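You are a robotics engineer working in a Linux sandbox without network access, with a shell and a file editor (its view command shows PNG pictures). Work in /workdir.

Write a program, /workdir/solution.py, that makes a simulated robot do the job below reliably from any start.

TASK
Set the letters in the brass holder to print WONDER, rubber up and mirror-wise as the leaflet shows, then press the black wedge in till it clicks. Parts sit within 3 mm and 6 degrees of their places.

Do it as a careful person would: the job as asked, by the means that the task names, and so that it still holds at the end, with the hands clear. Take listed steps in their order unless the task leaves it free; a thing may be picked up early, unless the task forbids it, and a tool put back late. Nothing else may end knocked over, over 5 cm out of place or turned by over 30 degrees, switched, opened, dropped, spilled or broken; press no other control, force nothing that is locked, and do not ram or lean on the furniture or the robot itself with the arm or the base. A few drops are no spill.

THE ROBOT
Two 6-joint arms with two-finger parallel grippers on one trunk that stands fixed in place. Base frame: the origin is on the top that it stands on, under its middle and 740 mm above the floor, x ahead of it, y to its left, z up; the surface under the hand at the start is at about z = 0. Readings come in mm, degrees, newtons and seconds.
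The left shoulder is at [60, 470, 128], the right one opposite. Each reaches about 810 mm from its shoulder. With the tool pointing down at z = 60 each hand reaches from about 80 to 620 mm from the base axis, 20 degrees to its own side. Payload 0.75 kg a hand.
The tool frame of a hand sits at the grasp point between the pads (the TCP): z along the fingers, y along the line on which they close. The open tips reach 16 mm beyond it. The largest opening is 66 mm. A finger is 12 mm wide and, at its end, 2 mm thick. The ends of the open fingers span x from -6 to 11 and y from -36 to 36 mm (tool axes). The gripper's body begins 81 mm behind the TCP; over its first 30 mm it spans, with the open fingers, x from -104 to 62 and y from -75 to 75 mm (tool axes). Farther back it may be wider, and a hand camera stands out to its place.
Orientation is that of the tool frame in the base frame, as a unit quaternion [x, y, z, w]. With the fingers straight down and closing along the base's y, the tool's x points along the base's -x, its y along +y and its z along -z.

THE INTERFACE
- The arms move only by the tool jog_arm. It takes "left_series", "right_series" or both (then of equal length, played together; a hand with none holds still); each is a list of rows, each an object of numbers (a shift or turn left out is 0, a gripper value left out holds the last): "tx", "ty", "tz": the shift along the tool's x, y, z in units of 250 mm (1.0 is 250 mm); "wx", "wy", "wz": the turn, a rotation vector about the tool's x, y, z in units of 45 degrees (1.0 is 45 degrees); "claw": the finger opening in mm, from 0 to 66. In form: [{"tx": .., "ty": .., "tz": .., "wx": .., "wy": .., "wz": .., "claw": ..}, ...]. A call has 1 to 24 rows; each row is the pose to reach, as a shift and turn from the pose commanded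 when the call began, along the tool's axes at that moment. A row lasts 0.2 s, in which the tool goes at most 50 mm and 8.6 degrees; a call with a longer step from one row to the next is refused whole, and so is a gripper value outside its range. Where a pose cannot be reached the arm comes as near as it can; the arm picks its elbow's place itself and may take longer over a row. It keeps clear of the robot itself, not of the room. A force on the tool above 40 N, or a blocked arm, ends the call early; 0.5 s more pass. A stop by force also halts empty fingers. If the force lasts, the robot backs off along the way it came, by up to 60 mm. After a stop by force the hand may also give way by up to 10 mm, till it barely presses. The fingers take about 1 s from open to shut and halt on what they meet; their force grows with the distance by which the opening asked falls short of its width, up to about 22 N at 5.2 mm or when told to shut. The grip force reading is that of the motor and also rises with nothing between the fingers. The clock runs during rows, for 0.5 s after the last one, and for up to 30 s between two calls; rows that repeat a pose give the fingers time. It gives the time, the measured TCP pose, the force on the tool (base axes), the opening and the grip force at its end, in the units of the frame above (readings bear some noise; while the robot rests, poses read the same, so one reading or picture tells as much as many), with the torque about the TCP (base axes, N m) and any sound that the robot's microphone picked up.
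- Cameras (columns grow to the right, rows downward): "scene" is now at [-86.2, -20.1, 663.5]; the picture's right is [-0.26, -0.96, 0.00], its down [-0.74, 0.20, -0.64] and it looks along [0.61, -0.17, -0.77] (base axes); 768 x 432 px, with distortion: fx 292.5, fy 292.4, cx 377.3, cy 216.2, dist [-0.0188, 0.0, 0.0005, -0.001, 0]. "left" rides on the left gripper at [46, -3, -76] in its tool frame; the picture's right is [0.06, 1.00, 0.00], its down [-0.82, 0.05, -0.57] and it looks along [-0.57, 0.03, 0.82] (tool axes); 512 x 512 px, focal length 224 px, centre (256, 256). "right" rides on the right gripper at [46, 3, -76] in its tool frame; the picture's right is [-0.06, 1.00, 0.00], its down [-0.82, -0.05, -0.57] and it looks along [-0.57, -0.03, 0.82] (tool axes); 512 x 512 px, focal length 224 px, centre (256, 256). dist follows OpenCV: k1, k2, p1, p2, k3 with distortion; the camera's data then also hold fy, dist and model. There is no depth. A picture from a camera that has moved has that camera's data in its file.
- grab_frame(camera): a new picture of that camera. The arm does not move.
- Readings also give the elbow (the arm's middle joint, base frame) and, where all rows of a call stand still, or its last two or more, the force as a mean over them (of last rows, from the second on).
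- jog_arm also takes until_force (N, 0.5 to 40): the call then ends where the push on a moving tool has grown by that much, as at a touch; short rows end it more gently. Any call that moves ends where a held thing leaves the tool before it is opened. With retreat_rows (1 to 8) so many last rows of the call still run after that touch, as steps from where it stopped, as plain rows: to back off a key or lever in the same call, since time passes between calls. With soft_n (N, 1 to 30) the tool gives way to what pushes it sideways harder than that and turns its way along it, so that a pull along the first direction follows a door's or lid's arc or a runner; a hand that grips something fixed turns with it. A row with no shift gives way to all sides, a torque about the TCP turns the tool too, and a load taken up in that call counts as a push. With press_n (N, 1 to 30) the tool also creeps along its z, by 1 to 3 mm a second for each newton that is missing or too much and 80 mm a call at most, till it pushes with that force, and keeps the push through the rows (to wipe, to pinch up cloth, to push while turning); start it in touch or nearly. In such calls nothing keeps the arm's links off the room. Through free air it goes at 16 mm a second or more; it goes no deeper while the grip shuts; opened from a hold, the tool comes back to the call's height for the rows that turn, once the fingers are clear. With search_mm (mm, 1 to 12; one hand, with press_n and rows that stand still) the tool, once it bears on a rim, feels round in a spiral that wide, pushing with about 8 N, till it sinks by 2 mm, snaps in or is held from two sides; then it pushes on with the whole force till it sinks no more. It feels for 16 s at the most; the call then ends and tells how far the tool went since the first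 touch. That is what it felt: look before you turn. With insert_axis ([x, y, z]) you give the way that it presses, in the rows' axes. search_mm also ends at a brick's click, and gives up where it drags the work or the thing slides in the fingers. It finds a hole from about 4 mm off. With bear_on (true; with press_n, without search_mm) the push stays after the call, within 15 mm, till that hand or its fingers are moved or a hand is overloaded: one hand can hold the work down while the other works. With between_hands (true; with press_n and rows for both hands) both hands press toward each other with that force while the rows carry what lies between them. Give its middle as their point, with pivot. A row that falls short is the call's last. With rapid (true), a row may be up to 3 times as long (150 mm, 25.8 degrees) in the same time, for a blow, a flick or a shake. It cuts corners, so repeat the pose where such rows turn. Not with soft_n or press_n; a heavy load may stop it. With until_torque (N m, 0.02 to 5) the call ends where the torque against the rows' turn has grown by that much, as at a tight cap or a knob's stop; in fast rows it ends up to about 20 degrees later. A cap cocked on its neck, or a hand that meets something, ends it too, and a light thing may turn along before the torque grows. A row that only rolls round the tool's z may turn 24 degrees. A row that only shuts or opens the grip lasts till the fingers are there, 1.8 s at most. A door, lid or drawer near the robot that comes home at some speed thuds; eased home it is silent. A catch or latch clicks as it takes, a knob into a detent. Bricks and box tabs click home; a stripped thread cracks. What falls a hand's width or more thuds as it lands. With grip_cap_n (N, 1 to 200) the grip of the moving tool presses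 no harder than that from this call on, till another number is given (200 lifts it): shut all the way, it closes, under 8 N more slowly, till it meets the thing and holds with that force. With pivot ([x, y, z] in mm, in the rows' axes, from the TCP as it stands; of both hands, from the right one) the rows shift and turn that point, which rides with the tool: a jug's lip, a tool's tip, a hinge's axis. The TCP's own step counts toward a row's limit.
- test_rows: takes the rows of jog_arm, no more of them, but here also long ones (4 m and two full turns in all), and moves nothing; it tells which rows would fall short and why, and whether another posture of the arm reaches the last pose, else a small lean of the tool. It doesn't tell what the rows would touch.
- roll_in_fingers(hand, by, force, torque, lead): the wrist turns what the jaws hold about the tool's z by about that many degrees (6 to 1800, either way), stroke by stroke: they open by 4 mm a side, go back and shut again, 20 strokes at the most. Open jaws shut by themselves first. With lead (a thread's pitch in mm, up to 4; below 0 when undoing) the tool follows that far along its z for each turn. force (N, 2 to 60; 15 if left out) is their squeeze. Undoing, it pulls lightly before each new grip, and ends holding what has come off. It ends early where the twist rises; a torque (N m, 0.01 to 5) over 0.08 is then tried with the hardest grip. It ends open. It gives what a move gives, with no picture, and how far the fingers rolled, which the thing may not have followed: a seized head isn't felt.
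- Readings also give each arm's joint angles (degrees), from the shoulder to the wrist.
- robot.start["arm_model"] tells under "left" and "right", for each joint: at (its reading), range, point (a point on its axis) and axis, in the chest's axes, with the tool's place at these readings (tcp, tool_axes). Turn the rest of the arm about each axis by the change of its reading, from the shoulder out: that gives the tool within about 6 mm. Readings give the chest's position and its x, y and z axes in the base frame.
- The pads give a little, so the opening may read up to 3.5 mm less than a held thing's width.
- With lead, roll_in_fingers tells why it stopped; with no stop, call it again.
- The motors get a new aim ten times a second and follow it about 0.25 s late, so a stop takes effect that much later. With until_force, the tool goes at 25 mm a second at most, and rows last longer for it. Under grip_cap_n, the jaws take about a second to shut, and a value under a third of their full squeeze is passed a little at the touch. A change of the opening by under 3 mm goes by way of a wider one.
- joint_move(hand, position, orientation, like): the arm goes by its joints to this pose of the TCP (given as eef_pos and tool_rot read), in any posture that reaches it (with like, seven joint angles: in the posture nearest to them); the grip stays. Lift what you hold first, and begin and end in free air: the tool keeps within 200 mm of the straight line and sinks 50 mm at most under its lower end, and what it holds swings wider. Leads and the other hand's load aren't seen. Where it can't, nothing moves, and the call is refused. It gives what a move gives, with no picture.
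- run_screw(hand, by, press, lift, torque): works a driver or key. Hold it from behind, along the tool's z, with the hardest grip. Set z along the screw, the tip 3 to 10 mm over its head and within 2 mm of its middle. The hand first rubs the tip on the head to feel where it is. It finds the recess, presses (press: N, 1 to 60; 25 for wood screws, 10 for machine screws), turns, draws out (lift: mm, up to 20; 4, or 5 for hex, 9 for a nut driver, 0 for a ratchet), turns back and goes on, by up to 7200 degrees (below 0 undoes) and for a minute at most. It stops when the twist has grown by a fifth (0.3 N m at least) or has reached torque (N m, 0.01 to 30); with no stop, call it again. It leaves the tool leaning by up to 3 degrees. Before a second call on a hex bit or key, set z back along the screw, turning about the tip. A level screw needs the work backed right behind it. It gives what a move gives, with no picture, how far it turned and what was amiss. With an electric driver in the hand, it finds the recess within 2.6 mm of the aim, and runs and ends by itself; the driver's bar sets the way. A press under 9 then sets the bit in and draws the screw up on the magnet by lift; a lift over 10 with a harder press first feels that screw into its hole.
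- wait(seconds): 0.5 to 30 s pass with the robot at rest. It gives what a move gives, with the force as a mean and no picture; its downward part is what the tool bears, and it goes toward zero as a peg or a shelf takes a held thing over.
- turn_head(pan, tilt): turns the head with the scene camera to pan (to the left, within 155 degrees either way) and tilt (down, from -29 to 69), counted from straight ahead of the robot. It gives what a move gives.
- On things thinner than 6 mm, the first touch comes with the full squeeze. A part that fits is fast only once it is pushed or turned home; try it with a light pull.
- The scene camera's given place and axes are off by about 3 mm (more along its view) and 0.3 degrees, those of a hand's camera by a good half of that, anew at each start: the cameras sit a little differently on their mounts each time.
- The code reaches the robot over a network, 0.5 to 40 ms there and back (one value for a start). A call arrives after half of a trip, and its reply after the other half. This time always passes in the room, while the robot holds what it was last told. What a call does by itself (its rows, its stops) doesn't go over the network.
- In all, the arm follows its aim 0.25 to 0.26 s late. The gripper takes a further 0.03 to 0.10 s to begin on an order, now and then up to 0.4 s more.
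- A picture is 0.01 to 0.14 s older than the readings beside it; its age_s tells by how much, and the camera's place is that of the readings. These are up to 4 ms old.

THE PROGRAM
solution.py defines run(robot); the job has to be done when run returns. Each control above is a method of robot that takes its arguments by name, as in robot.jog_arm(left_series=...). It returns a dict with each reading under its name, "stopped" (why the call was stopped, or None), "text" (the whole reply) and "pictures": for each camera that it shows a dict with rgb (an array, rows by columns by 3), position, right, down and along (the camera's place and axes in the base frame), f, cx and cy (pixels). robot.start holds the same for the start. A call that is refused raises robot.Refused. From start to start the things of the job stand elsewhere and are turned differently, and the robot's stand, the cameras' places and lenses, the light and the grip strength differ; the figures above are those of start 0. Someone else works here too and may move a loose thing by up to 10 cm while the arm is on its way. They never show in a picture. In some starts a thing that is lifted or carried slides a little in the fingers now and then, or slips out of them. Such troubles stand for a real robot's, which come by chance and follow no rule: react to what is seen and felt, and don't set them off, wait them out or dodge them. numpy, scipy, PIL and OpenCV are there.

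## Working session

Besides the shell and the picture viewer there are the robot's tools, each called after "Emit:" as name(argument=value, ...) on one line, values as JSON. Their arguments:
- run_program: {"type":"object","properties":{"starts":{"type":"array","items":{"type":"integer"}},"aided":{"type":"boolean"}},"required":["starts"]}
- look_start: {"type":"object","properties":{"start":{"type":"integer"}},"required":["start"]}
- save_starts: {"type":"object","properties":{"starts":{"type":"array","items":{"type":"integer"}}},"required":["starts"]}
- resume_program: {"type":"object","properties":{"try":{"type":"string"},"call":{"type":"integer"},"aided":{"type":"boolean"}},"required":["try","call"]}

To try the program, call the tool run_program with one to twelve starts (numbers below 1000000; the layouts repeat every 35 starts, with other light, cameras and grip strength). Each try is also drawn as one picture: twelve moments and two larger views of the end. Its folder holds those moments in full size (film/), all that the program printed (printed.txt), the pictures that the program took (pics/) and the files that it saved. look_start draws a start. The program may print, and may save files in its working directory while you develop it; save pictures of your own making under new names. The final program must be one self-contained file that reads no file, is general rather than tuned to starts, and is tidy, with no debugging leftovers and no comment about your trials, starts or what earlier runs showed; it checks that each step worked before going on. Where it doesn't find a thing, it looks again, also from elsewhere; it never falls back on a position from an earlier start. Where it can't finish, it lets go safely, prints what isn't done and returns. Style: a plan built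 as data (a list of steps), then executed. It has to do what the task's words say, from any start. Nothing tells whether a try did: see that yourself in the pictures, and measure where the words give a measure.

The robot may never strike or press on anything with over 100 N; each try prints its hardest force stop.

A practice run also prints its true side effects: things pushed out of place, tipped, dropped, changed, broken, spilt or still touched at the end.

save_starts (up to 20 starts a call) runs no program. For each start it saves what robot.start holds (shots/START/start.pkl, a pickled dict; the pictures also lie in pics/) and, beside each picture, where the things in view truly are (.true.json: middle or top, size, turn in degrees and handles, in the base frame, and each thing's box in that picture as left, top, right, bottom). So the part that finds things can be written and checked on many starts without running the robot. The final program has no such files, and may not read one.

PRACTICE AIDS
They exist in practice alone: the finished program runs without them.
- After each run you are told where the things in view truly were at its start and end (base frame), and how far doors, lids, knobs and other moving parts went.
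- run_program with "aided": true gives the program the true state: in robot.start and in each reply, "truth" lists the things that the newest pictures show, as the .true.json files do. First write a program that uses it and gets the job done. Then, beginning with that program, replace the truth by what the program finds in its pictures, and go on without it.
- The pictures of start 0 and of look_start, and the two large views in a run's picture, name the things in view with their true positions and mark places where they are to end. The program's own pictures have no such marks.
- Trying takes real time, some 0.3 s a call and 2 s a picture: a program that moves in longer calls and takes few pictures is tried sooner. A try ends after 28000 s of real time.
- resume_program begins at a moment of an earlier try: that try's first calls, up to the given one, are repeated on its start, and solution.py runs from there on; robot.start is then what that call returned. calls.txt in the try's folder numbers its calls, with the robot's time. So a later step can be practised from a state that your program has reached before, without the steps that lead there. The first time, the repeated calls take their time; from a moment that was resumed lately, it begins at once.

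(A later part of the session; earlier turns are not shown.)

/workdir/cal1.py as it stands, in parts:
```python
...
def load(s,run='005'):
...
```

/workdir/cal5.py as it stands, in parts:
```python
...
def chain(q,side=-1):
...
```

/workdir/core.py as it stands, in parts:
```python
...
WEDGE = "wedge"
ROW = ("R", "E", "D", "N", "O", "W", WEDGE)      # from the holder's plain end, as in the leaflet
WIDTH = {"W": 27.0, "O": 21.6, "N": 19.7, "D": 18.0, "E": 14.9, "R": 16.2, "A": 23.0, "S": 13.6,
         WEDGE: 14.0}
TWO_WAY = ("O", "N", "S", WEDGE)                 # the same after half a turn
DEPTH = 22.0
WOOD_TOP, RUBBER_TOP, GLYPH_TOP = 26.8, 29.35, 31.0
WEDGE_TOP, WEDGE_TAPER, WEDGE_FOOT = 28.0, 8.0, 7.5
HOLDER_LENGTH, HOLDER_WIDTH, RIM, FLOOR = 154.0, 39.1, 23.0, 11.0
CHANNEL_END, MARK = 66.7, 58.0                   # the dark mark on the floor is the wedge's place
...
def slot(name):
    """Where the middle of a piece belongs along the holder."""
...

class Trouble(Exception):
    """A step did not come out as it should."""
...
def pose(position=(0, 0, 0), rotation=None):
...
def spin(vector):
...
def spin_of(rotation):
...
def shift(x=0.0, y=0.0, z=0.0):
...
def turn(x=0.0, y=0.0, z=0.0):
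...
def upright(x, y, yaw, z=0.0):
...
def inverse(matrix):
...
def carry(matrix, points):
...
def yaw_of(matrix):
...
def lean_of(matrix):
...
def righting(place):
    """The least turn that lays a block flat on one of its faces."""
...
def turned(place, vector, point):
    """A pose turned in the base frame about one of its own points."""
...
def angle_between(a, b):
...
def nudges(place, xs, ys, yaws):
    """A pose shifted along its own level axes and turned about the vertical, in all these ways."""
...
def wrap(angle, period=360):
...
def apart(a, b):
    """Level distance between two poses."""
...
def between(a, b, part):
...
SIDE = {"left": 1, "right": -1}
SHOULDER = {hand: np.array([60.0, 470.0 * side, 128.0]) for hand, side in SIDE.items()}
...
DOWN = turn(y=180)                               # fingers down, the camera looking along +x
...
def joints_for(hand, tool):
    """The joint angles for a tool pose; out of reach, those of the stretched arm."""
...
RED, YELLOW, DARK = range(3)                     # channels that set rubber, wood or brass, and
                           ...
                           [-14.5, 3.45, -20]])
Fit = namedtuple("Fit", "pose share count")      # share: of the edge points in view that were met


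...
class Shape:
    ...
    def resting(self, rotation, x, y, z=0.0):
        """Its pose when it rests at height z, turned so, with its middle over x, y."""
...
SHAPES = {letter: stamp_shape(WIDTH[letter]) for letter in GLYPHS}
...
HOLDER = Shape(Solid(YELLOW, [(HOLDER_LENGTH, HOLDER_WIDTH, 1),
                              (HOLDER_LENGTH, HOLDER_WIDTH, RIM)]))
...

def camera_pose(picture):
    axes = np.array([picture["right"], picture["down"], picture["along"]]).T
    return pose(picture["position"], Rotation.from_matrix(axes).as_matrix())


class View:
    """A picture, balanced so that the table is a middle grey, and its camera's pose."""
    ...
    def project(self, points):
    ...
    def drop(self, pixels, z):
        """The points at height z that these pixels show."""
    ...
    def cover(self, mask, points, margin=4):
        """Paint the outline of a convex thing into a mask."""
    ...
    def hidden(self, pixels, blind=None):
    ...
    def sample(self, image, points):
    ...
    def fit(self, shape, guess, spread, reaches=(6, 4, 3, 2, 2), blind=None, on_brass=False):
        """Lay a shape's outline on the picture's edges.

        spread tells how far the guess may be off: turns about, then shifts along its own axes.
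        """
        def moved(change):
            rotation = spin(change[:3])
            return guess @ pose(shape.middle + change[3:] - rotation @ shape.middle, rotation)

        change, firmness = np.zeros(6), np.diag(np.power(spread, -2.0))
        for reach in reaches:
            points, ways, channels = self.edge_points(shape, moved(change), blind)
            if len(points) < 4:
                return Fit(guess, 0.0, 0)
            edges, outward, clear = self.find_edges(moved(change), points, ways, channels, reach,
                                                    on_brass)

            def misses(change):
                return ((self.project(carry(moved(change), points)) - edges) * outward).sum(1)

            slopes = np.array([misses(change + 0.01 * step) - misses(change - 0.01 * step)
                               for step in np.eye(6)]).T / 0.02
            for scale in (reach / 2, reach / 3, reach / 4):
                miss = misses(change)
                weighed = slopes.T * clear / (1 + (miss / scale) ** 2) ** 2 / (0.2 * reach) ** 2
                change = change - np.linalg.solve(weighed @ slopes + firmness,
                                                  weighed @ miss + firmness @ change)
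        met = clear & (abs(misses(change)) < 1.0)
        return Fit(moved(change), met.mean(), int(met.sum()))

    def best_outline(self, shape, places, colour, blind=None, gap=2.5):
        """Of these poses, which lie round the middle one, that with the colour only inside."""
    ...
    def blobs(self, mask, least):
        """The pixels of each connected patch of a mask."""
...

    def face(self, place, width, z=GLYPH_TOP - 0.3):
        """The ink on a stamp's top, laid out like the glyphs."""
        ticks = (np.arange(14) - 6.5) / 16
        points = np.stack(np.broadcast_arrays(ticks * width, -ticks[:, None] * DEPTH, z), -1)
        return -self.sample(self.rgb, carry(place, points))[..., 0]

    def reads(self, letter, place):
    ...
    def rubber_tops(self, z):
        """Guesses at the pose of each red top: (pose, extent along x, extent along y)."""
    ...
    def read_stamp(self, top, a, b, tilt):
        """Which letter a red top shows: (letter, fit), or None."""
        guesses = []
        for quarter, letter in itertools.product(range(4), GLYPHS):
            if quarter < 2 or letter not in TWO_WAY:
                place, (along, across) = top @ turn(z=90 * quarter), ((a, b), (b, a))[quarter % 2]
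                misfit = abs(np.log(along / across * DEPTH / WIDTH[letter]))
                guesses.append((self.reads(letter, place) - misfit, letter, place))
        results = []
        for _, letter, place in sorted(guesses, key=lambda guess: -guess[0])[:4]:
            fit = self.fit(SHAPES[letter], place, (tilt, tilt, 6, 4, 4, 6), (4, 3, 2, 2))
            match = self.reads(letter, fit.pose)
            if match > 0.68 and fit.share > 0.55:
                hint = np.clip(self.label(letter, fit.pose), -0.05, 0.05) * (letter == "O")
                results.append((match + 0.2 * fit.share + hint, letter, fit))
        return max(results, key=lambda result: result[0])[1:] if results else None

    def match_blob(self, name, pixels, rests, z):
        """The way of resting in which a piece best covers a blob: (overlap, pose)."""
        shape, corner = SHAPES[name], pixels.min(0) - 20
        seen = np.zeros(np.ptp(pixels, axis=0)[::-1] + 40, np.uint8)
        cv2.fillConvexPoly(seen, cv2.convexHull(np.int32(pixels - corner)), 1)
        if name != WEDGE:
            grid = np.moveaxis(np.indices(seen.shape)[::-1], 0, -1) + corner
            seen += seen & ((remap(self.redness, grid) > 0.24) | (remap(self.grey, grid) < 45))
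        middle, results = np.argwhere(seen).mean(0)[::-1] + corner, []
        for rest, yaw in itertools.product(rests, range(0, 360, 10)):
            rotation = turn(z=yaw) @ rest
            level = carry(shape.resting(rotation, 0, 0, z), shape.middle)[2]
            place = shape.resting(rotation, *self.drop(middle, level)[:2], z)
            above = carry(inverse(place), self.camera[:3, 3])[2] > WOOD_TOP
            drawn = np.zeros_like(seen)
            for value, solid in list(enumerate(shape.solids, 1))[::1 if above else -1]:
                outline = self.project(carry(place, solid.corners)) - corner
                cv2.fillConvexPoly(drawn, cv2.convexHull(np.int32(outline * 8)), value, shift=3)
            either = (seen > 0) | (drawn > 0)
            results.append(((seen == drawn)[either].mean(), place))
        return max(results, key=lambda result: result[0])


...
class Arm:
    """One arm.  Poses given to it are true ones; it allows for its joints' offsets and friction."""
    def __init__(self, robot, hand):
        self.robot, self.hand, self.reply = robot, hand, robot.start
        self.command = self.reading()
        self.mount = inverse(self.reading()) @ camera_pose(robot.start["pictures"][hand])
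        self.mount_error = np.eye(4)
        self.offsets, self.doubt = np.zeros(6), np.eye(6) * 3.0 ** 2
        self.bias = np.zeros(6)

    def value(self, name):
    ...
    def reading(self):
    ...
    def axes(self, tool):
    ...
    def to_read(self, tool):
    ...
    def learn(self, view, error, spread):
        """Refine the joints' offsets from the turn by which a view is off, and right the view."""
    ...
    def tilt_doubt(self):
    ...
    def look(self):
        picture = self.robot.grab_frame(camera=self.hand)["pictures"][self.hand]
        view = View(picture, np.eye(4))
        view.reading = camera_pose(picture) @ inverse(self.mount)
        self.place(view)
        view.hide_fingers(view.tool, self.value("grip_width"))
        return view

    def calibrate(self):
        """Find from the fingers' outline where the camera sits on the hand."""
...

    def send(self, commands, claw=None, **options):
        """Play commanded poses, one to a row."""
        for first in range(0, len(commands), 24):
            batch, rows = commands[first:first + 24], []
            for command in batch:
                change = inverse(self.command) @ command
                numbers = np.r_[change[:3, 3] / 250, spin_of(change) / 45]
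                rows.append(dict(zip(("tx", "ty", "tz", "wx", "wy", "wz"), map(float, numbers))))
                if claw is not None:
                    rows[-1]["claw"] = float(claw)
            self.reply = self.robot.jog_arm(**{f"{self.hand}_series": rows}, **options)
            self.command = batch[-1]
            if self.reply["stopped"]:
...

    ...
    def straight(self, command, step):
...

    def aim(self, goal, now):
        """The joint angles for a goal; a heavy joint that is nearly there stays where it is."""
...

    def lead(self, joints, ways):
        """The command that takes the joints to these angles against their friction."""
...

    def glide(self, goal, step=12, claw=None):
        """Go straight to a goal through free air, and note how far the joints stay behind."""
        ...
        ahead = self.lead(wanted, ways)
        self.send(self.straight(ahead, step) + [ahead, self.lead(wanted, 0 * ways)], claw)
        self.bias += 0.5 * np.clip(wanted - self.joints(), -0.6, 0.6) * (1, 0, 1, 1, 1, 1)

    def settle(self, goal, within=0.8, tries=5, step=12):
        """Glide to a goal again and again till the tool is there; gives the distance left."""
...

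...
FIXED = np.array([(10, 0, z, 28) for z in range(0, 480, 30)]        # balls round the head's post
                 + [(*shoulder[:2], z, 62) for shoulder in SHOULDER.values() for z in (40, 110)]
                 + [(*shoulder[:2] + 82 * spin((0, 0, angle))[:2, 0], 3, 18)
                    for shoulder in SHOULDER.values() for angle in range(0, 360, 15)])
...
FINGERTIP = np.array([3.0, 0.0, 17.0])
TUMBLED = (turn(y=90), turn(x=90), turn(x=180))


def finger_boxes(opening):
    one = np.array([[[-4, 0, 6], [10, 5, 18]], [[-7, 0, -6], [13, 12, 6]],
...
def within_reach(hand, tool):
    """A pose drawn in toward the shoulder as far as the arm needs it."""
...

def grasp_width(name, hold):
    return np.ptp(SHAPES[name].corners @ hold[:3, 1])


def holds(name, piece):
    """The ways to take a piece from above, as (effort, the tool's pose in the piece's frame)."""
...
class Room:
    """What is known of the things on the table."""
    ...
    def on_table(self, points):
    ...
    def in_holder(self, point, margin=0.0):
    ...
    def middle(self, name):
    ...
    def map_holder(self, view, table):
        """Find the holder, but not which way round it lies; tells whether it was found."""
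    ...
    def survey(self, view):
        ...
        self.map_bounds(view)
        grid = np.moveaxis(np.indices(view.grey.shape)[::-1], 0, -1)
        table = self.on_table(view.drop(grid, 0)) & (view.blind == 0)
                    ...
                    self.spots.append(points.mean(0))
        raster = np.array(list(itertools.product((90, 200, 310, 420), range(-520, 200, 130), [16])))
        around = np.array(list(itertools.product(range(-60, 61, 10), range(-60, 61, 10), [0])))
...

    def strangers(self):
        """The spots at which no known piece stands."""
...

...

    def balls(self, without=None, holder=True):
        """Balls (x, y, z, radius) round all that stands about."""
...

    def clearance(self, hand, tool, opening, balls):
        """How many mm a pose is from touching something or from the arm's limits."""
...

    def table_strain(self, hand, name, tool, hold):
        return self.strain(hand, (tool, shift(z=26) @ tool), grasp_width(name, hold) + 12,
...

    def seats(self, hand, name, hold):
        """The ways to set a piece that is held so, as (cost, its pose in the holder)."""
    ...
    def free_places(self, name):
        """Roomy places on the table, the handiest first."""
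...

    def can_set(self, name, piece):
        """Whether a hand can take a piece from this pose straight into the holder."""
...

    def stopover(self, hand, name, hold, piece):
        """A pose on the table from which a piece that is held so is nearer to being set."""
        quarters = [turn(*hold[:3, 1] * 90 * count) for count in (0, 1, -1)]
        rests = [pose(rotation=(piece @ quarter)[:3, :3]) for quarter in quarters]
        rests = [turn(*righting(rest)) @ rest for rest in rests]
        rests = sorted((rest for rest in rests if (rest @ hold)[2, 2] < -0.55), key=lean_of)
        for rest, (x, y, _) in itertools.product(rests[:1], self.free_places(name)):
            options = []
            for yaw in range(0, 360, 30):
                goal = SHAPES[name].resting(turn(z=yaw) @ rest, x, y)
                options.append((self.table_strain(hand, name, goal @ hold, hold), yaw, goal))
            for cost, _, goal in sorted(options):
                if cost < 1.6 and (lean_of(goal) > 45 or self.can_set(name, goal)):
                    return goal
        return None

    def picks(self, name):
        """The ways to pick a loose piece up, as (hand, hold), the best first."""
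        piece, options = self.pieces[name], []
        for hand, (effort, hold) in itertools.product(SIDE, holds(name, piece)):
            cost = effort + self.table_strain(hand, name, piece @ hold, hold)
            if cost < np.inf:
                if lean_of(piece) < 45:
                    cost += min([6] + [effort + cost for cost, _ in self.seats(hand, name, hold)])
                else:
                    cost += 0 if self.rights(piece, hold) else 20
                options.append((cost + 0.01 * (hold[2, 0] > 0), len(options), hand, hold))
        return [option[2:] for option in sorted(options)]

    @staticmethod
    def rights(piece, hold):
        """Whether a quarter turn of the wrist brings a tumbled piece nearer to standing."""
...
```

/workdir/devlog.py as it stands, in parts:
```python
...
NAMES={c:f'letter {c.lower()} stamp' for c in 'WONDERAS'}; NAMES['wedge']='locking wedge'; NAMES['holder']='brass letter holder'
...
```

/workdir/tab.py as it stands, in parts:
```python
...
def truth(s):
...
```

```bash
cd /workdir && cp -r parts my/parts_ctx2 && python3 - <<'EOF'
import re
def sub(path, old, new):
    s=open(path).read(); assert s.count(old)==1,(path,old,s.count(old)); open(path,'w').write(s.replace(old,new))
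# ---- p2
sub('parts/p2.py','''Fit = namedtuple("Fit", "pose share count")      # share: of the edge points in view that were met
''','''Fit = namedtuple("Fit", "pose share count across")   # of the edge points met; across: not along x
''')
sub('parts/p2.py','return Fit(guess, 0.0, 0)','return Fit(guess, 0.0, 0, 0)')
sub('parts/p2.py','return Fit(moved(change), met.mean(), int(met.sum()))','return Fit(moved(change), met.mean(), met.sum(), met[abs(ways[:, 0]) < 0.5].sum())')
sub('parts/p2.py','''    def face(self''','''    def things(self, where, least):
        """The patches of wood and rubber, and the black patches beside them."""
        warm, taken = self.blobs(where & (self.warmth > 0.25), least), np.zeros_like(self.blind)
        for pixels in warm:
            self.cover(taken, self.drop(pixels, 0), 3)
        return warm, self.blobs(where & (taken == 0) & (self.grey < 56), least)

    def ground(self):
        """The point of the table behind each pixel."""
        return self.drop(np.moveaxis(np.indices(self.grey.shape)[::-1], 0, -1), 0)

    def shows(self, point, radius=0.0):
        """Whether what lies round a point is in the clear, and seen from steeply above."""
        ray = self.camera[:3, 3] - point
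        around = point + radius * np.array([[1, 0, 0], [0, 1, 0], [-1, 0, 0], [0, -1, 0]])
        return np.hypot(*ray[:2]) < 1.1 * ray[2] and not self.hidden(self.project(around)).any()

    def face(self''')
# ---- p3
s=open('parts/p3.py').read()
a=s.index('    def send('); b=s.index('    def aim(')
s=s[:a]+'''    def send(self, commands, claw=None, step=40):
        """Go through commanded poses, in rows of at most this step."""
        stops = []
        for a, b in zip([self.command, *commands], commands):
            count = 1 + int(max(np.linalg.norm((b - a)[:3, 3]) / step, angle_between(a, b) / 7.6))
            stops += [between(a, b, (i + 1) / count) for i in range(count)]
        for batch in np.array_split(stops, -(-len(stops) // 22)):
            rows = []
            for change in inverse(self.command) @ batch:
                numbers = np.r_[change[:3, 3] / 250, spin_of(change) / 45]
                rows.append(dict(zip(("tx", "ty", "tz", "wx", "wy", "wz"), map(float, numbers))))
                if claw is not None:
                    rows[-1]["claw"] = float(claw)
            self.reply = self.robot.jog_arm(**{f"{self.hand}_series": rows})
            self.command, self.heard = batch[-1], self.heard + str(self.reply.get("heard") or "")
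            if self.reply["stopped"]:
                self.command = self.reading()
                raise Trouble(self.reply["stopped"])

    def grip(self, opening):
        self.send([self.command] * 2, opening)

'''+s[b:]
s=s.replace('''        self.send(self.straight(ahead, step) + [ahead, self.lead(wanted, 0 * ways)], claw)''','''        self.send([ahead, ahead, self.lead(wanted, 0)], step=step)''').replace('def glide(self, goal, step=12, claw=None)','def glide(self, goal, step=12)')
a=s.index('    def settle(')
s=s[:a]+'''    def settle(self, goal, within, tries):
        """Glide to a goal again and again till the tool is there; gives the distance left."""
        for _ in range(tries):
            off = inverse(goal) @ self.tool()
            if max(np.linalg.norm(off[:3, 3]), *abs(spin_of(off)) / (1.2, 1.2, 0.6)) < within:
                break
            self.glide(goal)
        return np.linalg.norm((goal - self.tool())[:3, 3])

    def push(self, *goals):
        """Go slowly through goals that may lie beyond what the tool meets."""
        commands, now = [], self.joints()
        for goal in goals:
            now, ways = self.aim(goal, now)
            commands.append(self.lead(now, ways))
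        self.send(commands, step=2)

    def follow(self, tools, claw=None):
        """Sweep through poses that lie close together."""
        self.bias[:] = 0
        self.send([self.lead(joints_for(self.hand, self.to_read(tool)), 0) for tool in tools], claw)
'''
s=s.replace('''        self.bias = np.zeros(6)
''','''        self.bias, self.heard = np.zeros(6), ""
''')
open('parts/p3.py','w').write(s)
# ---- p4
s=open('parts/p4.py').read()
s=s.replace('''TUMBLED = (turn(y=90), turn(x=90), turn(x=180))
''','''TUMBLED = (turn(y=90), turn(x=90), turn(x=180))
TRAVEL_HEIGHT = 100.0
DETOUR = 7.0                                     # the cost of putting a piece down on the way
''')
s=s.replace('''def grasp_width(''','''def raised(hand, tool):
    return within_reach(hand, shift(z=max(0, TRAVEL_HEIGHT - tool[2, 3])) @ tool)


def to_polar(hand, tool):
    """A pose as bearing and distance from the shoulder, height, heading and lean."""
    x, y, z = tool[:3, 3] - SHOULDER[hand]
    joints = joints_for(hand, tool)
    heading = np.degrees(np.arctan2(-tool[0, 1], tool[1, 1]))
    heading = joints[0] - joints[5] + wrap(heading - joints[0] + joints[5])
    lean = spin_of(inverse(turn(z=heading) @ DOWN) @ tool)
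    return np.r_[np.degrees(np.arctan2(y, x)), np.hypot(x, y), z, heading, lean]


def sweep(hand, stops):
    """The poses of a sweep round the shoulder through polar stops."""
    tools = []
    for a, b in zip(stops, stops[1:]):
        length = np.linalg.norm((np.radians(b[0] - a[0]) * max(a[1], b[1]), *(b - a)[1:3]))
        count = 1 + int(max(length / 30, np.linalg.norm((b - a)[3:]) / 7))
        for bearing, distance, z, heading, *lean in np.linspace(a, b, count + 1)[1:]:
            position = SHOULDER[hand] + spin((0, 0, bearing)) @ (distance, 0, z)
            tools.append(pose(position) @ turn(z=heading) @ DOWN @ turn(*lean))
    return tools


def sweeps(hand, start, goal):
    """Ways from one pose to another: the direct one, then ways over the open middle."""
    ends = to_polar(hand, start), to_polar(hand, goal)
    yield sweep(hand, ends)
    for z, turning in itertools.product((5, 100), (0, 1)):
        hubs = []
        for bearing, _, _, heading, *_ in ends:
            inward = np.clip(bearing, *sorted(-SIDE[hand] * np.array([20, 60])))
            hubs.append(np.r_[inward, 330, z, heading + turning * (inward - bearing), 0, 0, 0])
        yield sweep(hand, (ends[0], *hubs, ends[1]))


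def grasp_width(''')
a=s.index('        grid = np.moveaxis(np.indices(view.grey'); b=s.index('        raster = ')
s=s[:a]+'''        table = self.on_table(view.ground()) & (view.blind == 0)
        found = self.map_holder(view, table)
        for pixels in itertools.chain(*view.things(table & ~self.holder_mask(view, 1), 12)):
            points = view.drop(pixels, 16)
            if np.ptp(points, axis=0).max() < 70:
                self.spots = self.spots_beyond(points.mean(0), 12) + [points.mean(0)]
'''+s[b:]
a=s.index('    def strangers('); b=s.index('    def balls(')
s=s[:a]+'''    def holder_mask(self, view, margin):
        """The pixels that show the holder and the row in it."""
        mask = np.zeros_like(view.blind)
        if self.holder is not None:
            view.cover(mask, carry(self.holder, HOLDER.corners), margin)
            for name in self.row:
                view.cover(mask, carry(self.seat(name), SHAPES[name].corners), margin)
        return mask > 0

    def rest_height(self, point):
        return FLOOR if self.in_holder(point, -8) else 0.0

    def read(self, view, tilt):
        """The loose stamps that stand in a hand's picture, as (letter, fit), the nearest first."""
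        found = []
        for z in (0.0, FLOOR):
            for top, a, b in view.rubber_tops(z):
                point = carry(top, (0, 0, RUBBER_TOP))
                if self.on_table(point) and self.rest_height(point) == z and view.shows(point):
                    found.append(view.read_stamp(top, a, b, tilt))
        return sorted((stamp for stamp in found if stamp and stamp[0] not in self.row),
                      key=lambda stamp: apart(stamp[1].pose, view.camera))

    def notice(self, view, tilt):
        """Note what a hand's picture shows, and strike out what has gone.

        Gives the patches of wood that are no standing stamp.
        """
        seen, known = {}, np.uint8(self.holder_mask(view, 6))
        for letter, fit in self.read(view, tilt):
            seen[letter] = fit.pose
            view.cover(known, carry(fit.pose, SHAPES[letter].corners))
        warm, dark = view.things(self.on_table(view.ground()) & (known == 0) & (view.blind == 0), 90)
        spots = [view.drop(pixels, 16).mean(0) for pixels in warm]
        for pixels in dark:
            spot = view.drop(pixels, 16).mean(0)
            if WEDGE not in self.row and view.shows(spot):
                fit = view.make_out(WEDGE, pixels, (np.eye(4), *TUMBLED), 0, tilt)
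                if fit:
                    seen[WEDGE] = fit.pose
                    spots.append(spot)
        self.spots = [spot for spot in self.spots if not view.shows(spot, 20)] + spots
        for name in list(self.pieces):
            point = self.middle(name)
            if view.shows(point, 20) and all(np.linalg.norm(point - spot) > 24 for spot in spots):
                self.forget(name)
        for name, place in seen.items():
            self.note(name, place)
        return warm

    def note(self, name, place):
        point = carry(place, SHAPES[name].middle)
        rotation = turn(*righting(place)) @ pose(rotation=place[:3, :3])
        self.pieces[name] = SHAPES[name].resting(rotation, *point[:2], self.rest_height(point))

    def spots_beyond(self, point, distance):
        return [spot for spot in self.spots if np.hypot(*(spot - point)[:2]) > distance]

    def strangers(self):
        """The spots at which no known piece stands."""
        return [spot for spot in self.spots if not self.in_holder(spot, 6) and all(
            np.hypot(*(spot - self.middle(name))[:2]) > 26 for name in self.pieces)]

    def forget(self, name):
        self.spots = self.spots_beyond(self.middle(name), 20)
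        del self.pieces[name]

'''+s[b:]
a=s.index('    def table_strain(')
s=s[:a]+'''    def route(self, hand, start, goal, opening):
        """The poses of the first way to a goal that keeps clear of all things."""
        start, above, balls = raised(hand, start), raised(hand, goal), self.balls()
        enough = min(10, *(self.clearance(hand, tool, opening, balls) - 2 for tool in (start, above)))
        ways = []
        for tools in sweeps(hand, start, above):
            ways.append((min(self.clearance(hand, tool, opening, balls) for tool in tools), tools))
            if ways[-1][0] > enough:
                break
        return [start, *max(ways, key=lambda way: way[0])[1], goal]

    def viewpoint(self, arm, point, distance, headings=range(0, 360, 30)):
        """A hand and a pose from which its camera has a point in the clear part of its picture."""
        balls, options = self.balls(), []
        for hand, heading, pitch, aside in itertools.product(SIDE, headings, (0, 18, -18, -34),
                                                             (0, 70, -70)):
            tool = (pose(point) @ turn(z=heading) @ turn(y=pitch) @ DOWN
                    @ shift(0.09 * distance - 46, aside, 76 - distance))
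            rolling = abs(joints_for(hand, tool)[5] - arm.joints()[5]) / 150
            cost = abs(pitch) / 12 + abs(aside) / 40 + (rolling if hand == arm.hand else 2.5)
            options.append((cost + self.strain(hand, [tool], 66, balls), hand, tool))
        cost, hand, tool = min(options, key=lambda option: option[0])
        return (hand, tool) if cost < np.inf else None

'''+s[a:]
a=s.index('    def can_set('); b=s.index('    @staticmethod')
s=s[:a]+'''    def stopover(self, hand, name, hold, piece):
        """A pose on the table from which a piece that is held so is nearer to being set."""
        quarters = [turn(*hold[:3, 1] * 90 * count) for count in (0, 1, -1)]
        rests = [pose(rotation=(piece @ quarter)[:3, :3]) for quarter in quarters]
        rests = [turn(*righting(rest)) @ rest for rest in rests]
        rests = sorted((rest for rest in rests if (rest @ hold)[2, 2] < -0.55), key=lean_of)
        fitting = []
        for rest, (x, y, _) in itertools.product(rests[:1], self.free_places(name)):
            goals = [SHAPES[name].resting(turn(z=yaw) @ rest, x, y) for yaw in range(0, 360, 30)]
            costs = [self.table_strain(hand, name, goal @ hold, hold) for goal in goals]
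            for i in np.argsort(costs)[:np.sum(np.less(costs, 1.6))]:
                fitting.append(goals[i])
                if lean_of(rest) > 45 or any(cost < DETOUR - 3 for cost, _, _
                                             in self.picks(name, goals[i], 2)):
                    return goals[i]
        return fitting[0] if fitting else None

    def picks(self, name, piece, hardest=np.inf):
        """The ways to pick a piece up from a pose, as (cost of the whole job, hand, hold)."""
        for (effort, hold), hand in itertools.product(holds(name, piece), SIDE):
            if effort <= hardest:
                cost = effort + self.table_strain(hand, name, piece @ hold, hold)
                if cost < np.inf and lean_of(piece) < 45:
                    onward = [effort + cost for cost, _ in self.seats(hand, name, hold)]
                    yield cost + min(onward + [DETOUR]), hand, hold
                elif cost < np.inf:
                    yield cost + (DETOUR if self.rights(piece, hold) else 4 * DETOUR), hand, hold

'''+s[b:]
open('parts/p4.py','w').write(s)
# make_out
s=open('parts/p2.py').read()
s=s.replace('''    def match_blob(self, name, pixels, rests, z):
        """The way of resting in which a piece best covers a blob: (overlap, pose)."""''','''    def make_out(self, name, pixels, rests, z, tilt):
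        """The fit of a piece that rests in one of these ways to a patch, or None."""''')
s=s.replace('''        return max(results, key=lambda result: result[0])
''','''        overlap, place = max(results, key=lambda result: result[0])
        fit = self.fit(shape, place, spread_of(place, tilt), (4, 3, 2, 2))
        return fit if overlap > 0.65 and fit.share > 0.6 else None
''')
s=s.replace('''def camera_pose(''','''def spread_of(place, tilt):
    """How far a guess at a resting piece may be off, about and along its own axes."""
    up = abs(place[2, :3])
    return np.r_[tilt + (6 - tilt) * up, 4 + up]


def camera_pose(''')
s=s.replace('self.fit(SHAPES[letter], place, (tilt, tilt, 6, 4, 4, 6), (4, 3, 2, 2))','self.fit(SHAPES[letter], place, spread_of(place, tilt), (4, 3, 2, 2))')
open('parts/p2.py','w').write(s)
EOF
cat > parts/p5.py <<'EOF'


# ---------------------------------------------------------------------------------------- the job

HOVER = 58.0                                     # a carried piece's foot over the holder's base
ENTRY_SIDE, ENTRY_ROLL = 3.5, 5.0                # a piece enters with one edge of its foot first
ATTEMPTS = 7


class Job:
    def __init__(self, robot):
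        self.robot, self.room = robot, Room()
        self.arms = {hand: Arm(robot, hand) for hand in SIDE}
        self.arm = self.arms["left"]
        self.held, self.hold = None, None        # the piece in the hand, and the tool's pose on it
        self.entry = 1                           # the side of the channel to enter from
        self.stale = False                       # whether things may have moved since the survey

    # ------------------------------------------------------------------------------------ moving

    def travel(self, goal, claw=None):
        arm = self.arm
        opening = max(arm.value("grip_width"), claw or 0)
        arm.follow(self.room.route(arm.hand, arm.tool(), goal, opening), claw)
        self.check_grip()

    def rise(self, height):
        self.arm.glide(within_reach(self.arm.hand, shift(z=height) @ self.arm.tool()))

    def park(self):
        home = upright(395, SHOULDER[self.arm.hand][1], 0, 230) @ DOWN
        if apart(home, self.arm.tool()) > 30:
            self.travel(home)

    def use(self, hand):
        """Give the table to one arm."""
        if hand != self.arm.hand:
            self.park()
            self.arm = self.arms[hand]

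    def release(self):
        """Ease off, let go and lift the hand away."""
        self.arm.glide(self.arm.tool())
        self.held, opening = None, self.arm.value("grip_width") + 13
        self.arm.grip(min(opening, 66))
        self.rise(55)

    def check_grip(self):
        if self.held and self.arm.value("grip_width") < grasp_width(self.held, self.hold) - 7:
            raise Trouble(f"the {self.held} has left the fingers")

    # ----------------------------------------------------------------------------------- looking

    def survey(self):
        """Look over the table with the head, the arms out of the way."""
        self.park()
        for pan, tilt in ((-20, 62), (0, 66), (-40, 58)):
            self.robot.turn_head(pan=pan, tilt=tilt)
            picture = self.robot.grab_frame(camera="scene")["pictures"]["scene"]
            if self.room.survey(View(picture, camera_pose(picture))):
                self.stale = False
                return
        raise Trouble("the holder is not in sight")

    def level(self, view, place, spread):
        """Learn the hand's tilt from a thing that lies flat; gives that thing's true pose."""
        spread = place[:3, :3] @ np.diag(np.square(spread)) @ place[:3, :3].T
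        return self.arm.learn(view, righting(place), spread) @ place

    def study(self):
        """Take a picture with the hand and note the loose pieces in it."""
        view = self.arm.look()
        for _, fit in self.room.read(view, self.arm.tilt_doubt())[:1]:
            distance = np.linalg.norm(view.camera[:3, 3] - carry(fit.pose, (0, 0, RUBBER_TOP)))
            if distance < 200:
                self.level(view, fit.pose, ((distance / 140) ** 2, (distance / 140) ** 2, 100))
        return view, self.room.notice(view, self.arm.tilt_doubt())

    def visit(self, point, distance=160, **options):
        """Bring a hand's camera over a point; tells whether that can be done."""
        found = self.room.viewpoint(self.arm, point, distance, **options)
        if found:
            self.use(found[0])
            self.travel(found[1], 60)
        return bool(found)

    def find(self, name):
        """Look at one unknown thing after the other, and then all over, till a piece is found."""
        room = self.room
        for thorough in (False, False, True):
            if name in room.pieces:
                return
            if self.stale:
                self.survey()
            visited, fallen, shades = [], [], room.shades * thorough
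            while name not in room.pieces:
                spots = [spot for spot in room.strangers()
                         if all(np.linalg.norm(spot - done) > 20 for done in visited)]
                if not spots and (fallen or not shades):
                    break
                visited.append(min(spots, key=lambda spot: apart(pose(spot), self.arm.tool()))
                               if spots else shades.pop(0))
                if self.visit(visited[-1] + (0, 0, 12)):
                    view, patches = self.study()
                    fits = [view.make_out(name, pixels, TUMBLED, 0, self.arm.tilt_doubt())
                            for pixels in patches * (name != WEDGE)
                            if view.shows(view.drop(pixels, 12).mean(0), 15)]
                    fallen += filter(None, fits)
            if name not in room.pieces and fallen:
                room.note(name, max(fallen, key=lambda fit: fit.share).pose)
            self.stale = name not in room.pieces
        if name not in room.pieces:
            raise Trouble(f"the {name} is nowhere to be seen")

    def sight_piece(self, view, name, guess):
        """The exact pose of a loose piece that lies about where it is thought to."""
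        shape, colour = SHAPES[name], -view.grey if name == WEDGE else np.clip(view.warmth, 0, 0.5)
        guess = view.best_outline(shape, nudges(guess, *[np.linspace(-6, 6, 9)] * 2, [0]), colour)
        fit = view.fit(shape, guess, spread_of(guess, self.arm.tilt_doubt()), (4, 3, 2, 2))
        if fit.share < 0.6 or fit.count < 8:
            raise Trouble(f"the {name} is not where it was")
        piece = self.level(view, fit.pose, 1 + 100 * np.round(abs(fit.pose[2, :3])))
        return turned(piece, righting(piece), shape.middle + 9 * piece[2, :3])

    def sight_hold(self, view, on_brass=False):
        """See how the piece sits in the fingers."""
        free = abs(self.hold[:3, 1])
        fit = view.fit(SHAPES[self.held], view.tool @ inverse(self.hold),
                       np.r_[1 + 5 * free, 3 - 2.3 * free], on_brass=on_brass)
        if fit.share < 0.55:
            raise Trouble(f"the {self.held} does not sit right in the fingers")
        hold = inverse(fit.pose) @ view.tool
        slid = np.linalg.norm((inverse(hold) - inverse(self.hold))[:3, 3])
        if not on_brass or slid > 2 or angle_between(hold, self.hold) > 3:
            self.hold = hold

    def sight_holder(self, view, search=True):
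        """Find the holder in a hand's picture; a search needs one of its ends in view."""
        room, blind, tilt = self.room, view.blind.copy(), self.arm.tilt_doubt()
        guess = room.holder
        if self.held:
            view.cover(blind, carry(view.tool @ inverse(self.hold), SHAPES[self.held].corners))
        if search:
            places = nudges(guess, range(-30, 31, 3), range(-24, 25, 3), range(-9, 10, 3))
            guess = view.best_outline(HOLDER, places, np.clip(view.yellowness, 0, 0.5), blind, 4)
        for name in room.row:
            view.cover(blind, carry(guess @ shift(slot(name), 0, FLOOR), SHAPES[name].corners))
        fit = view.fit(HOLDER, guess, (0.3 * tilt, tilt, 5, 5 if search else 0.5, 5, 5),
                       (8, 6, 4, 3, 2, 2), blind)
        if fit.share < 0.65 or fit.count < 20 or search and fit.across < 4:
            raise Trouble("the holder is not where it was")
        holder = self.level(view, fit.pose, (100, 1.0 + 2 * (fit.count < 60), 100))
        near = np.clip(carry(inverse(holder), view.camera[:3, 3])[0], -60, 60)
        room.holder = turned(holder, righting(holder), (near, 0, RIM))

    def view_holder(self):
        """A picture of the whole holder from above."""
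        headings = yaw_of(self.room.holder) + np.array([90, -90, 65, -65, 115, -115])
        if not self.visit(carry(self.room.holder, (0, 0, RIM)), 190, headings=headings):
            raise Trouble("no hand gets over the holder")
        view = self.arm.look()
        self.sight_holder(view)
        return view

    def misplaced(self, view):
        """The letters of the row that a picture shows to be missing or out of place."""
        wrong = []
        for letter in self.room.row[:ROW.index(WEDGE)]:
            seat = self.room.seat(letter)
            if view.shows(carry(seat, (0, 0, GLYPH_TOP)), 9):
                places = nudges(seat, np.arange(-4, 8, 0.5), (-1.5, 0, 1.5), [0])
                match, place = max(((view.reads(letter, place), place) for place in places),
                                   key=lambda pair: pair[0])
                if match < 0.55 or carry(inverse(seat), place[:3, 3])[0] > 3.6:
                    wrong.append(letter)
        return wrong

    # ---------------------------------------------------------------------------------- handling

    def pick(self, name):
        self.find(name)
        room, planned = self.room, self.room.pieces[name]
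        ways = list(room.picks(name, planned))
        if not ways:
            room.forget(name)
            raise Trouble(f"no hand gets at the {name}")
        _, hand, hold = min(ways, key=lambda way: way[0])
        self.use(hand)
        arm, width = self.arm, grasp_width(name, hold)
        self.travel(within_reach(hand, shift(z=75) @ planned @ hold), width + 22)
        view, _ = self.study()
        if name not in room.pieces:
            raise Trouble(f"the {name} is no longer there")
        piece = room.pieces[name]
        if name in TWO_WAY and angle_between(piece, planned) > 90:
            piece = piece @ turn(z=180)
        if (apart(piece, planned) > 30 or angle_between(piece, planned) > 20
                or room.table_strain(hand, name, piece @ hold, hold) == np.inf):
            return
        piece = self.sight_piece(view, name, piece)
        arm.grip(width + 13)
        arm.settle(shift(z=26) @ piece @ hold, 2.5, 2)
        piece = self.sight_piece(arm.look(), name, piece)
        if arm.settle(piece @ hold, 1.3, 4) > 3.5:
            raise Trouble(f"the fingers do not get round the {name}")
        arm.grip(0)
        self.held, self.hold = name, inverse(piece) @ arm.tool()
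        self.hold[:3] = np.c_[hold[:3, :3], self.hold[:3, 3] * (1 - abs(hold[:3, 1]))]
        room.forget(name)
        self.check_grip()
        self.rise(60)
        self.check_grip()
        self.sight_hold(arm.look())

    def put_down(self):
        """Stand the held piece on a free part of the table, from where it can be set."""
        arm, name = self.arm, self.held
        goal = self.room.stopover(arm.hand, name, self.hold, arm.tool() @ inverse(self.hold))
        if goal is None:
            raise Trouble(f"there is no room to put the {name} down")
        self.travel(within_reach(arm.hand, shift(z=45) @ goal @ self.hold))
        self.sight_hold(arm.look())
        arm.settle(shift(z=7) @ goal @ self.hold, 2, 3)
        arm.push(shift(z=-3) @ goal @ self.hold)
        self.check_grip()
        self.room.note(name, goal)
        self.release()

    def lookout(self, tool):
        """The least shift along the holder that brings one of its ends into the clear view."""
        arm, holder, options = self.arm, self.room.holder, []
        ends = carry(holder, [(x * HOLDER_LENGTH / 2, 0, RIM) for x in (-1, 1)])
        for x in range(-90, 91, 5):
            place = within_reach(arm.hand, shift(*x * holder[:3, 0]) @ tool)
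            _, down, along = carry(inverse(place @ arm.mount), ends).T
            off = abs(np.degrees(np.arctan2(down, along)) + 32).min()
            strain = self.room.strain(arm.hand, [place], DEPTH, FIXED)
            options.append((max(off, 8) + abs(x) / 20 + min(strain, 50), place))
        return min(options, key=lambda option: option[0])[1]

    def insert(self):
        """Lower the held piece into the channel and close it up to the row."""
        arm, room, name = self.arm, self.room, self.held
        _, seat = min(room.seats(arm.hand, name, self.hold), key=lambda option: option[0])
        gap = 0.7 if name == WEDGE else 6.0

        def at(z, y=0.0, roll=0.0, x=gap):
            foot = shift(slot(name) + x, self.entry * y, z) @ turn(x=self.entry * roll)
            return room.holder @ foot @ pose(rotation=seat[:3, :3]) @ self.hold

        def look(search):
            view = arm.look()
            self.sight_hold(view, on_brass=True)
            self.sight_holder(view, search)

        self.travel(self.lookout(at(HOVER)))
        look(True)
        if not room.seats(arm.hand, name, self.hold):
            return
        arm.settle(at(HOVER - 8), 2, 2)
        arm.settle(at(RIM + 5, ENTRY_SIDE, ENTRY_ROLL), 2, 2)
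        look(False)
        arm.settle(at(RIM + 4, ENTRY_SIDE, ENTRY_ROLL), 1, 5)
        arm.push(at(RIM - 4, ENTRY_SIDE, ENTRY_ROLL))
        arm.push(at(RIM - 5, -1.5, ENTRY_ROLL))
        arm.push(at(RIM - 8, -1))
        if self.foot()[2] > RIM - 3:
            self.entry = -self.entry
            raise Trouble(f"the {name} does not enter the channel")
        arm.push(at(FLOOR - 2))
        if name != WEDGE:
            arm.push(at(FLOOR - 1, x=-3))
        self.check_grip()
        if self.foot()[2] > FLOOR + (7 if name == WEDGE else 3.5):
            raise Trouble(f"the {name} does not go down")
        self.release()
        room.row.append(name)

    def foot(self):
        """Where the held piece's foot is in the holder's frame."""
        return (inverse(self.room.holder) @ self.arm.tool() @ inverse(self.hold))[:3, 3]

    def recover(self):
        """Get the hand into free air, and make sure of what it holds."""
        self.stale = True
        if self.held and self.arm.value("grip_width") < grasp_width(self.held, self.hold) - 7:
            self.held = None
        if self.arm.tool()[2, 3] < 80:
            self.rise(90 - self.arm.tool()[2, 3])

    # ------------------------------------------------------------------------------------- steps

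    def take_stock(self):
        """Clear the view, find the holder and see which of its ends takes the wedge."""
        for hand in SIDE:
            self.use(hand)
            self.park()
            if not self.arm.calibrate():
                raise Trouble(f"the {hand} camera does not show its fingers")
        self.survey()
        view = self.view_holder()
        patch = np.array(list(itertools.product(range(-4, 5), range(-4, 5), [FLOOR])))
        plain, marked = (view.sample(view.channels[..., YELLOW], carry(
            self.room.holder, patch + (x, 0, 0))).mean() for x in (-MARK, MARK))
        if min(plain, marked) > 0.6 * max(plain, marked):
            raise Trouble("the wedge's place does not show in the holder")
        if plain < marked:
            self.room.holder = self.room.holder @ turn(z=180)

    def set_piece(self, name):
        """Bring the row as far as this piece, and see that it is right."""
        room = self.room
        for _ in range(16):
            if self.stale:
                self.survey()
            if name in room.row:
                return self.check_row()
            if not self.held:
                self.pick(ROW[len(room.row)])
            elif room.seats(self.arm.hand, self.held, self.hold):
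                self.insert()
            else:
                self.put_down()
        raise Trouble(f"the {name} cannot be brought to the holder")

    def check_row(self):
        view = self.view_holder()
        for letter in self.misplaced(view)[:1]:
            for name in self.room.row[ROW.index(letter):]:
                self.room.note(name, self.room.seat(name))
            del self.room.row[ROW.index(letter):]
            raise Trouble(f"the {letter} is not in its place")

    def press_wedge(self):
        """Press on the wedge with the shut fingers, a little harder each time, till it clicks."""
        room = self.room
        top = room.holder @ shift(slot(WEDGE), 0, FLOOR + WEDGE_TOP)
        options = []
        for hand, heading, pitch in itertools.product(SIDE, (0, 180), (0, 12, -12, 24, -24)):
            hold = turn(z=heading) @ turn(y=pitch) @ DOWN @ pose(-FINGERTIP)
            strain = room.strain(hand, [shift(z=z) @ top @ hold for z in (0, 40)], 0, FIXED)
            options.append((strain + abs(pitch) / 6 + (hand != self.arm.hand), hand, hold))
        _, hand, hold = min(options, key=lambda option: option[0])
        self.use(hand)
        arm = self.arm

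        def at(z):
            return room.holder @ shift(slot(WEDGE), 0, FLOOR + WEDGE_TOP + z) @ hold

        self.travel(self.lookout(at(36)), 0)
        self.sight_holder(arm.look())
        arm.settle(at(20), 2, 2)
        arm.settle(at(8), 1, 4)
        arm.heard = ""
        for depth in np.arange(0, 26, 1.5):
            try:
                arm.push(at(-depth))
            except Trouble:
                break
            if "snap" in arm.heard:
                break
        if "snap" not in arm.heard:
            raise Trouble("the wedge does not click")
        self.rise(50)

    def let_go(self):
        """Leave off safely: nothing in the hand, and the hand out of the way."""
        for action in (self.recover, self.put_down, self.park):
            try:
                if self.held or action != self.put_down:
                    action()
            except (Trouble, self.robot.Refused) as trouble:
                print(f"While letting go: {trouble}.")


Step = namedtuple("Step", "words action arguments", defaults=[()])
PLAN = [
    Step("find the holder and the wedge's place in it", Job.take_stock),
    *(Step(f"set the {name}", Job.set_piece, (name,)) for name in ROW),
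    Step("press the wedge in till it clicks", Job.press_wedge),
    Step("check the row", Job.check_row),
    Step("take the hands away", Job.park),
]


def carry_out(job, step):
    """Try a step until it has worked; tells whether it has."""
    for attempt in range(ATTEMPTS):
        try:
            if attempt:
                job.recover()
            step.action(job, *step.arguments)
            return True
        except (Trouble, job.robot.Refused) as trouble:
            print(f"Trying to {step.words}: {trouble}.")
    return False


def run(robot):
    job = Job(robot)
    for number, step in enumerate(PLAN):
        if not carry_out(job, step):
            job.let_go()
            print("Not done: " + "; ".join(left.words for left in PLAN[number:]) + ".")
            return
    print("WONDER is set and the wedge has clicked.")
EOF
python3 build.py && cat > v3.py <<'EOF'
import pickle,time,sys
from core import *
from tab import truth
from devlog import NAMES
def room_of(s):
    p=pickle.load(open(f'shots/{s}/start.pkl','rb'))['pictures']['scene']
    v=View(p,camera_pose(p)); r=Room(); r.survey(v); T=truth(s); r.spots=[]
    h=T[NAMES['holder']]; r.holder=upright(*h['centre'][:2],h['yaw'])
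    r.pieces={n:upright(*T[NAMES[n]]['centre'][:2],T[NAMES[n]]['yaw']) for n in WIDTH if NAMES[n] in T}
    return r
def pitch(hold): return np.degrees(np.arcsin(hold[2,0]))
if __name__=='__main__':
  for s in (map(int,sys.argv[1:]) if sys.argv[1:] else range(35)):
    r=room_of(s); out=[]; t0=time.time()
    for name in ROW:
        o=name[0]+':'
        for k in range(4):
            p=list(r.picks(name,r.pieces[name]))
            if not p: o+='NOPICK'; break
            _,hand,hold=min(p,key=lambda x:x[0]); c=r.table_strain(hand,name,r.pieces[name]@hold,hold)
            o+='%s%d(%.1f'%(hand[0],pitch(hold),c)
            se=r.seats(hand,name,hold)
            if se: o+=',%.1f)'%min(c for c,_ in se); break
            g=r.stopover(hand,name,hold,r.pieces[name])
            if g is None: o+=')NOSTOP'; break
            o+=')>[%d,%d]'%tuple(g[:2,3]); r.pieces[name]=g
        del r.pieces[name]; r.row.append(name); out.append(o)
    if '>' in ' '.join(out) or 'NO' in ' '.join(out): print(s,' '.join(out),'%.0fs'%(time.time()-t0))
EOF
python3 v3.py; python3 v2.py | cut -c1-150
```

```text
1 R:r0(0.0,0.0) E:l0(0.5)>[230,-30]r0(0.0,0.0) D:r0(0.0,0.0) N:r0(0.0,0.0) O:r0(0.0,0.0) W:r0(0.0,0.0) w:r0(0.0,0.0) 0s
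5 R:r0(0.0)>[230,-120]l-12(1.4,0.5) E:l0(0.5,0.5) D:r-24(0.0,0.0) N:r-24(0.5,0.0) O:r11(0.0,0.0) W:r-12(0.0,0.0) w:r0(0.0,0.0) 1s
15 R:r0(0.0)>[350,0]l0(0.5,0.5) E:l0(0.5,0.5) D:r0(0.0)>[320,-90]l11(1.4,0.5) N:l24(0.5,0.5) O:r0(0.0)>[320,-90]l11(1.3,0.5) W:l-12(0.5,0.5) w:r0(0.0)>[290,-90]l11(0.5,0.5) 4s
16 R:r0(0.0,0.0) E:r0(1.4,0.0) D:r0(0.6,0.0) N:r24(0.0)>[260,-150]r0(0.0,0.0) O:r0(0.0,0.0) W:r0(0.0,0.0) w:r0(0.0,0.0) 0s
17 R:r11(0.1,0.0) E:r0(0.0,0.0) D:r0(0.0,0.0) N:r0(0.0,0.0) O:r0(0.3,0.0) W:r0(0.0,0.0) w:l0(0.5)>[170,-30]r0(0.0,0.0) 0s
21 R:r0(0.0,0.3) E:r0(0.0,2.1) D:l0(0.5)>[200,-90]r11(0.0,0.0) N:r11(0.0,0.7) O:r23(0.0,0.0) W:r24(0.3,0.5) w:l11(1.4,0.5) 0s
29 R:r0(0.0)>[230,-90]l11(0.5,1.1) E:r34(0.0,0.4) D:l0(0.5,2.0) N:r24(0.0,0.7) O:r24(0.0,0.0) W:r11(0.0,0.8) w:r11(0.0,0.0) 2s
30 R:r0(0.0,0.0) E:l0(0.5)>[170,-90]r0(0.0,0.0) D:r11(0.0,0.0) N:r0(0.0,0.0) O:r0(0.5,0.0) W:r0(0.0,0.0) w:r0(0.0,0.0) 0s
34 R:r0(0.0,0.0) E:l11(0.7)>[200,-90]r0(0.0,0.0) D:r0(0.0,0.0) N:r0(0.0,0.0) O:r0(0.0,0.0) W:r0(0.0,0.0) w:r0(0.0,0.0) 0s
0 wall -595.0 leaf 543 1 H 7 -0.1 miss [] front -54 [(417, 215), (494, -25), (502, 216)] 0.1s
1 wall -587.0 leaf 540 0 H 10 0.4 miss [] front -141 [(413, 220), (273, -17), (-9, 33)] 0.0s
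2 wall -591.0 leaf 510 -5 H 8 0.4 miss [] front -72 [(401, 218), (262, -19)] 0.1s
3 wall -588.0 leaf 528 1 H 5 0.6 miss ['W', 'D'] front -65 [(411, 221), (271, -15)] 0.0s
4 wall -591.0 leaf 507 1 H 2 0.1 miss [] front -54 [(403, 215), (265, -22)] 0.0s
5 wall -580.0 leaf 483 -1 H 5 0.4 miss [] front -50 [(360, 221)] 0.1s
6 wall -593.0 leaf 528 2 H 2 -0.4 miss [] front -112 [(340, -410), (412, 218), (270, -18)] 0.0s
7 wall -595.0 leaf 405 -7 H 6 0.3 miss [] front -65 [(305, 212)] 0.0s
8 wall -647.0 leaf 546 -1 H 6 -0.5 miss [] front -56 [(419, 171), (418, 221), (276, -69)] 0.0s
9 wall -634.0 leaf 498 -4 H 3 0.0 miss [] front -64 [(402, 168), (403, 217), (464, -54)] 0.0s
10 wall -582.0 leaf 426 5 H 6 0.6 miss [] front -63 [(353, 222), (214, -15), (-9, 41)] 0.0s
11 wall -594.0 leaf 516 0 H 3 -0.5 miss ['W'] front -55 [(478, 49), (414, 220), (471, 71)] 0.0s
12 wall -597.0 leaf 522 -1 H 5 -0.3 miss [] front -84 [(412, 217)] 0.0s
13 wall -599.0 leaf 531 -1 H 6 -0.3 miss [] front -62 [(413, 215), (-7, 32)] 0.1s
14 wall -636.0 leaf 483 -2 H 4 0.4 miss [] front -80 [(358, 218), (358, 168), (220, -68), (-10, 32)] 0.1s
15 wall -592.0 leaf 465 1 H 4 0.1 miss [] front -143 [(356, 217), (-13, 35)] 0.1s
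16 wall -599.0 leaf 486 0 H 6 0.0 miss [] front -67 [(366, 219), (223, -20)] 0.0s
17 wall -582.0 leaf 531 1 H 7 -0.2 miss [] front -57 [(401, 221), (479, 25)] 0.0s
18 wall -634.0 leaf 528 -4 H 6 0.1 miss [] front -147 [(271, -65), (411, 174), (410, 220)] 0.0s
19 wall -586.0 leaf 528 0 H 5 0.4 miss [] front -93 [(407, 217), (487, -61), (499, 12)] 0.0s
20 wall -604.0 leaf 483 1 H 7 -0.1 miss [] front -154 [(357, 214), (450, 70), (451, -45)] 0.0s
21 wall -593.0 leaf 525 1 H 4 -0.3 miss [] front -37 [(403, 220)] 0.0s
22 wall -646.0 leaf 492 -1 H 5 -0.3 miss [] front -40 [(406, 158), (406, 208), (460, 56), (-7, 28)] 0.0s
23 wall -590.0 leaf 516 -2 H 4 0.3 miss [] front -68 [(402, 217)] 0.0s
24 wall -639.0 leaf 483 -3 H 0 0.4 miss [] front -57 [(358, 169), (219, -70), (357, 218)] 0.0s
25 wall -596.0 leaf 516 -3 H 2 -0.4 miss [] front -91 [(411, 215), (269, -22)] 0.0s
26 wall -594.0 leaf 519 0 H 3 -0.3 miss [] front -55 [(408, 214), (478, 65), (495, -6), (476, -69)] 0.0s
27 wall -597.0 leaf 513 0 H 2 0.4 miss [] front -147 [(338, -413), (408, 217), (268, -21), (-11, 33)] 0.0s
28 wall -645.0 leaf 414 1 H 11 -0.8 miss [] front -46 [(167, -77), (308, 159), (309, 208)] 0.0s
29 wall -591.0 leaf 528 -1 H 5 0.0 miss [] front -86 [(410, 212)] 0.0s
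30 wall -596.0 leaf 507 -6 H 7 0.1 miss [] front -144 [(420, 217), (481, -74), (494, 56)] 0.0s
31 wall -585.0 leaf 414 1 H 7 0.5 miss ['wedge'] front -40 [(161, -20), (301, 216)] 0.0s
32 wall -597.0 leaf 519 2 H 3 0.4 miss [] front -89 [(408, 215), (268, -23)] 0.0s
33 wall -586.0 leaf 519 3 H 3 0.3 miss [] front -48 [(335, -408), (403, 214), (266, -22)] 0.0s
34 wall -597.0 leaf 540 1 H 5 -0.0 miss [] front -59 [(410, 216), (491, -51), (507, 8), (490, 87), (-3, 31)] 0.0s
```

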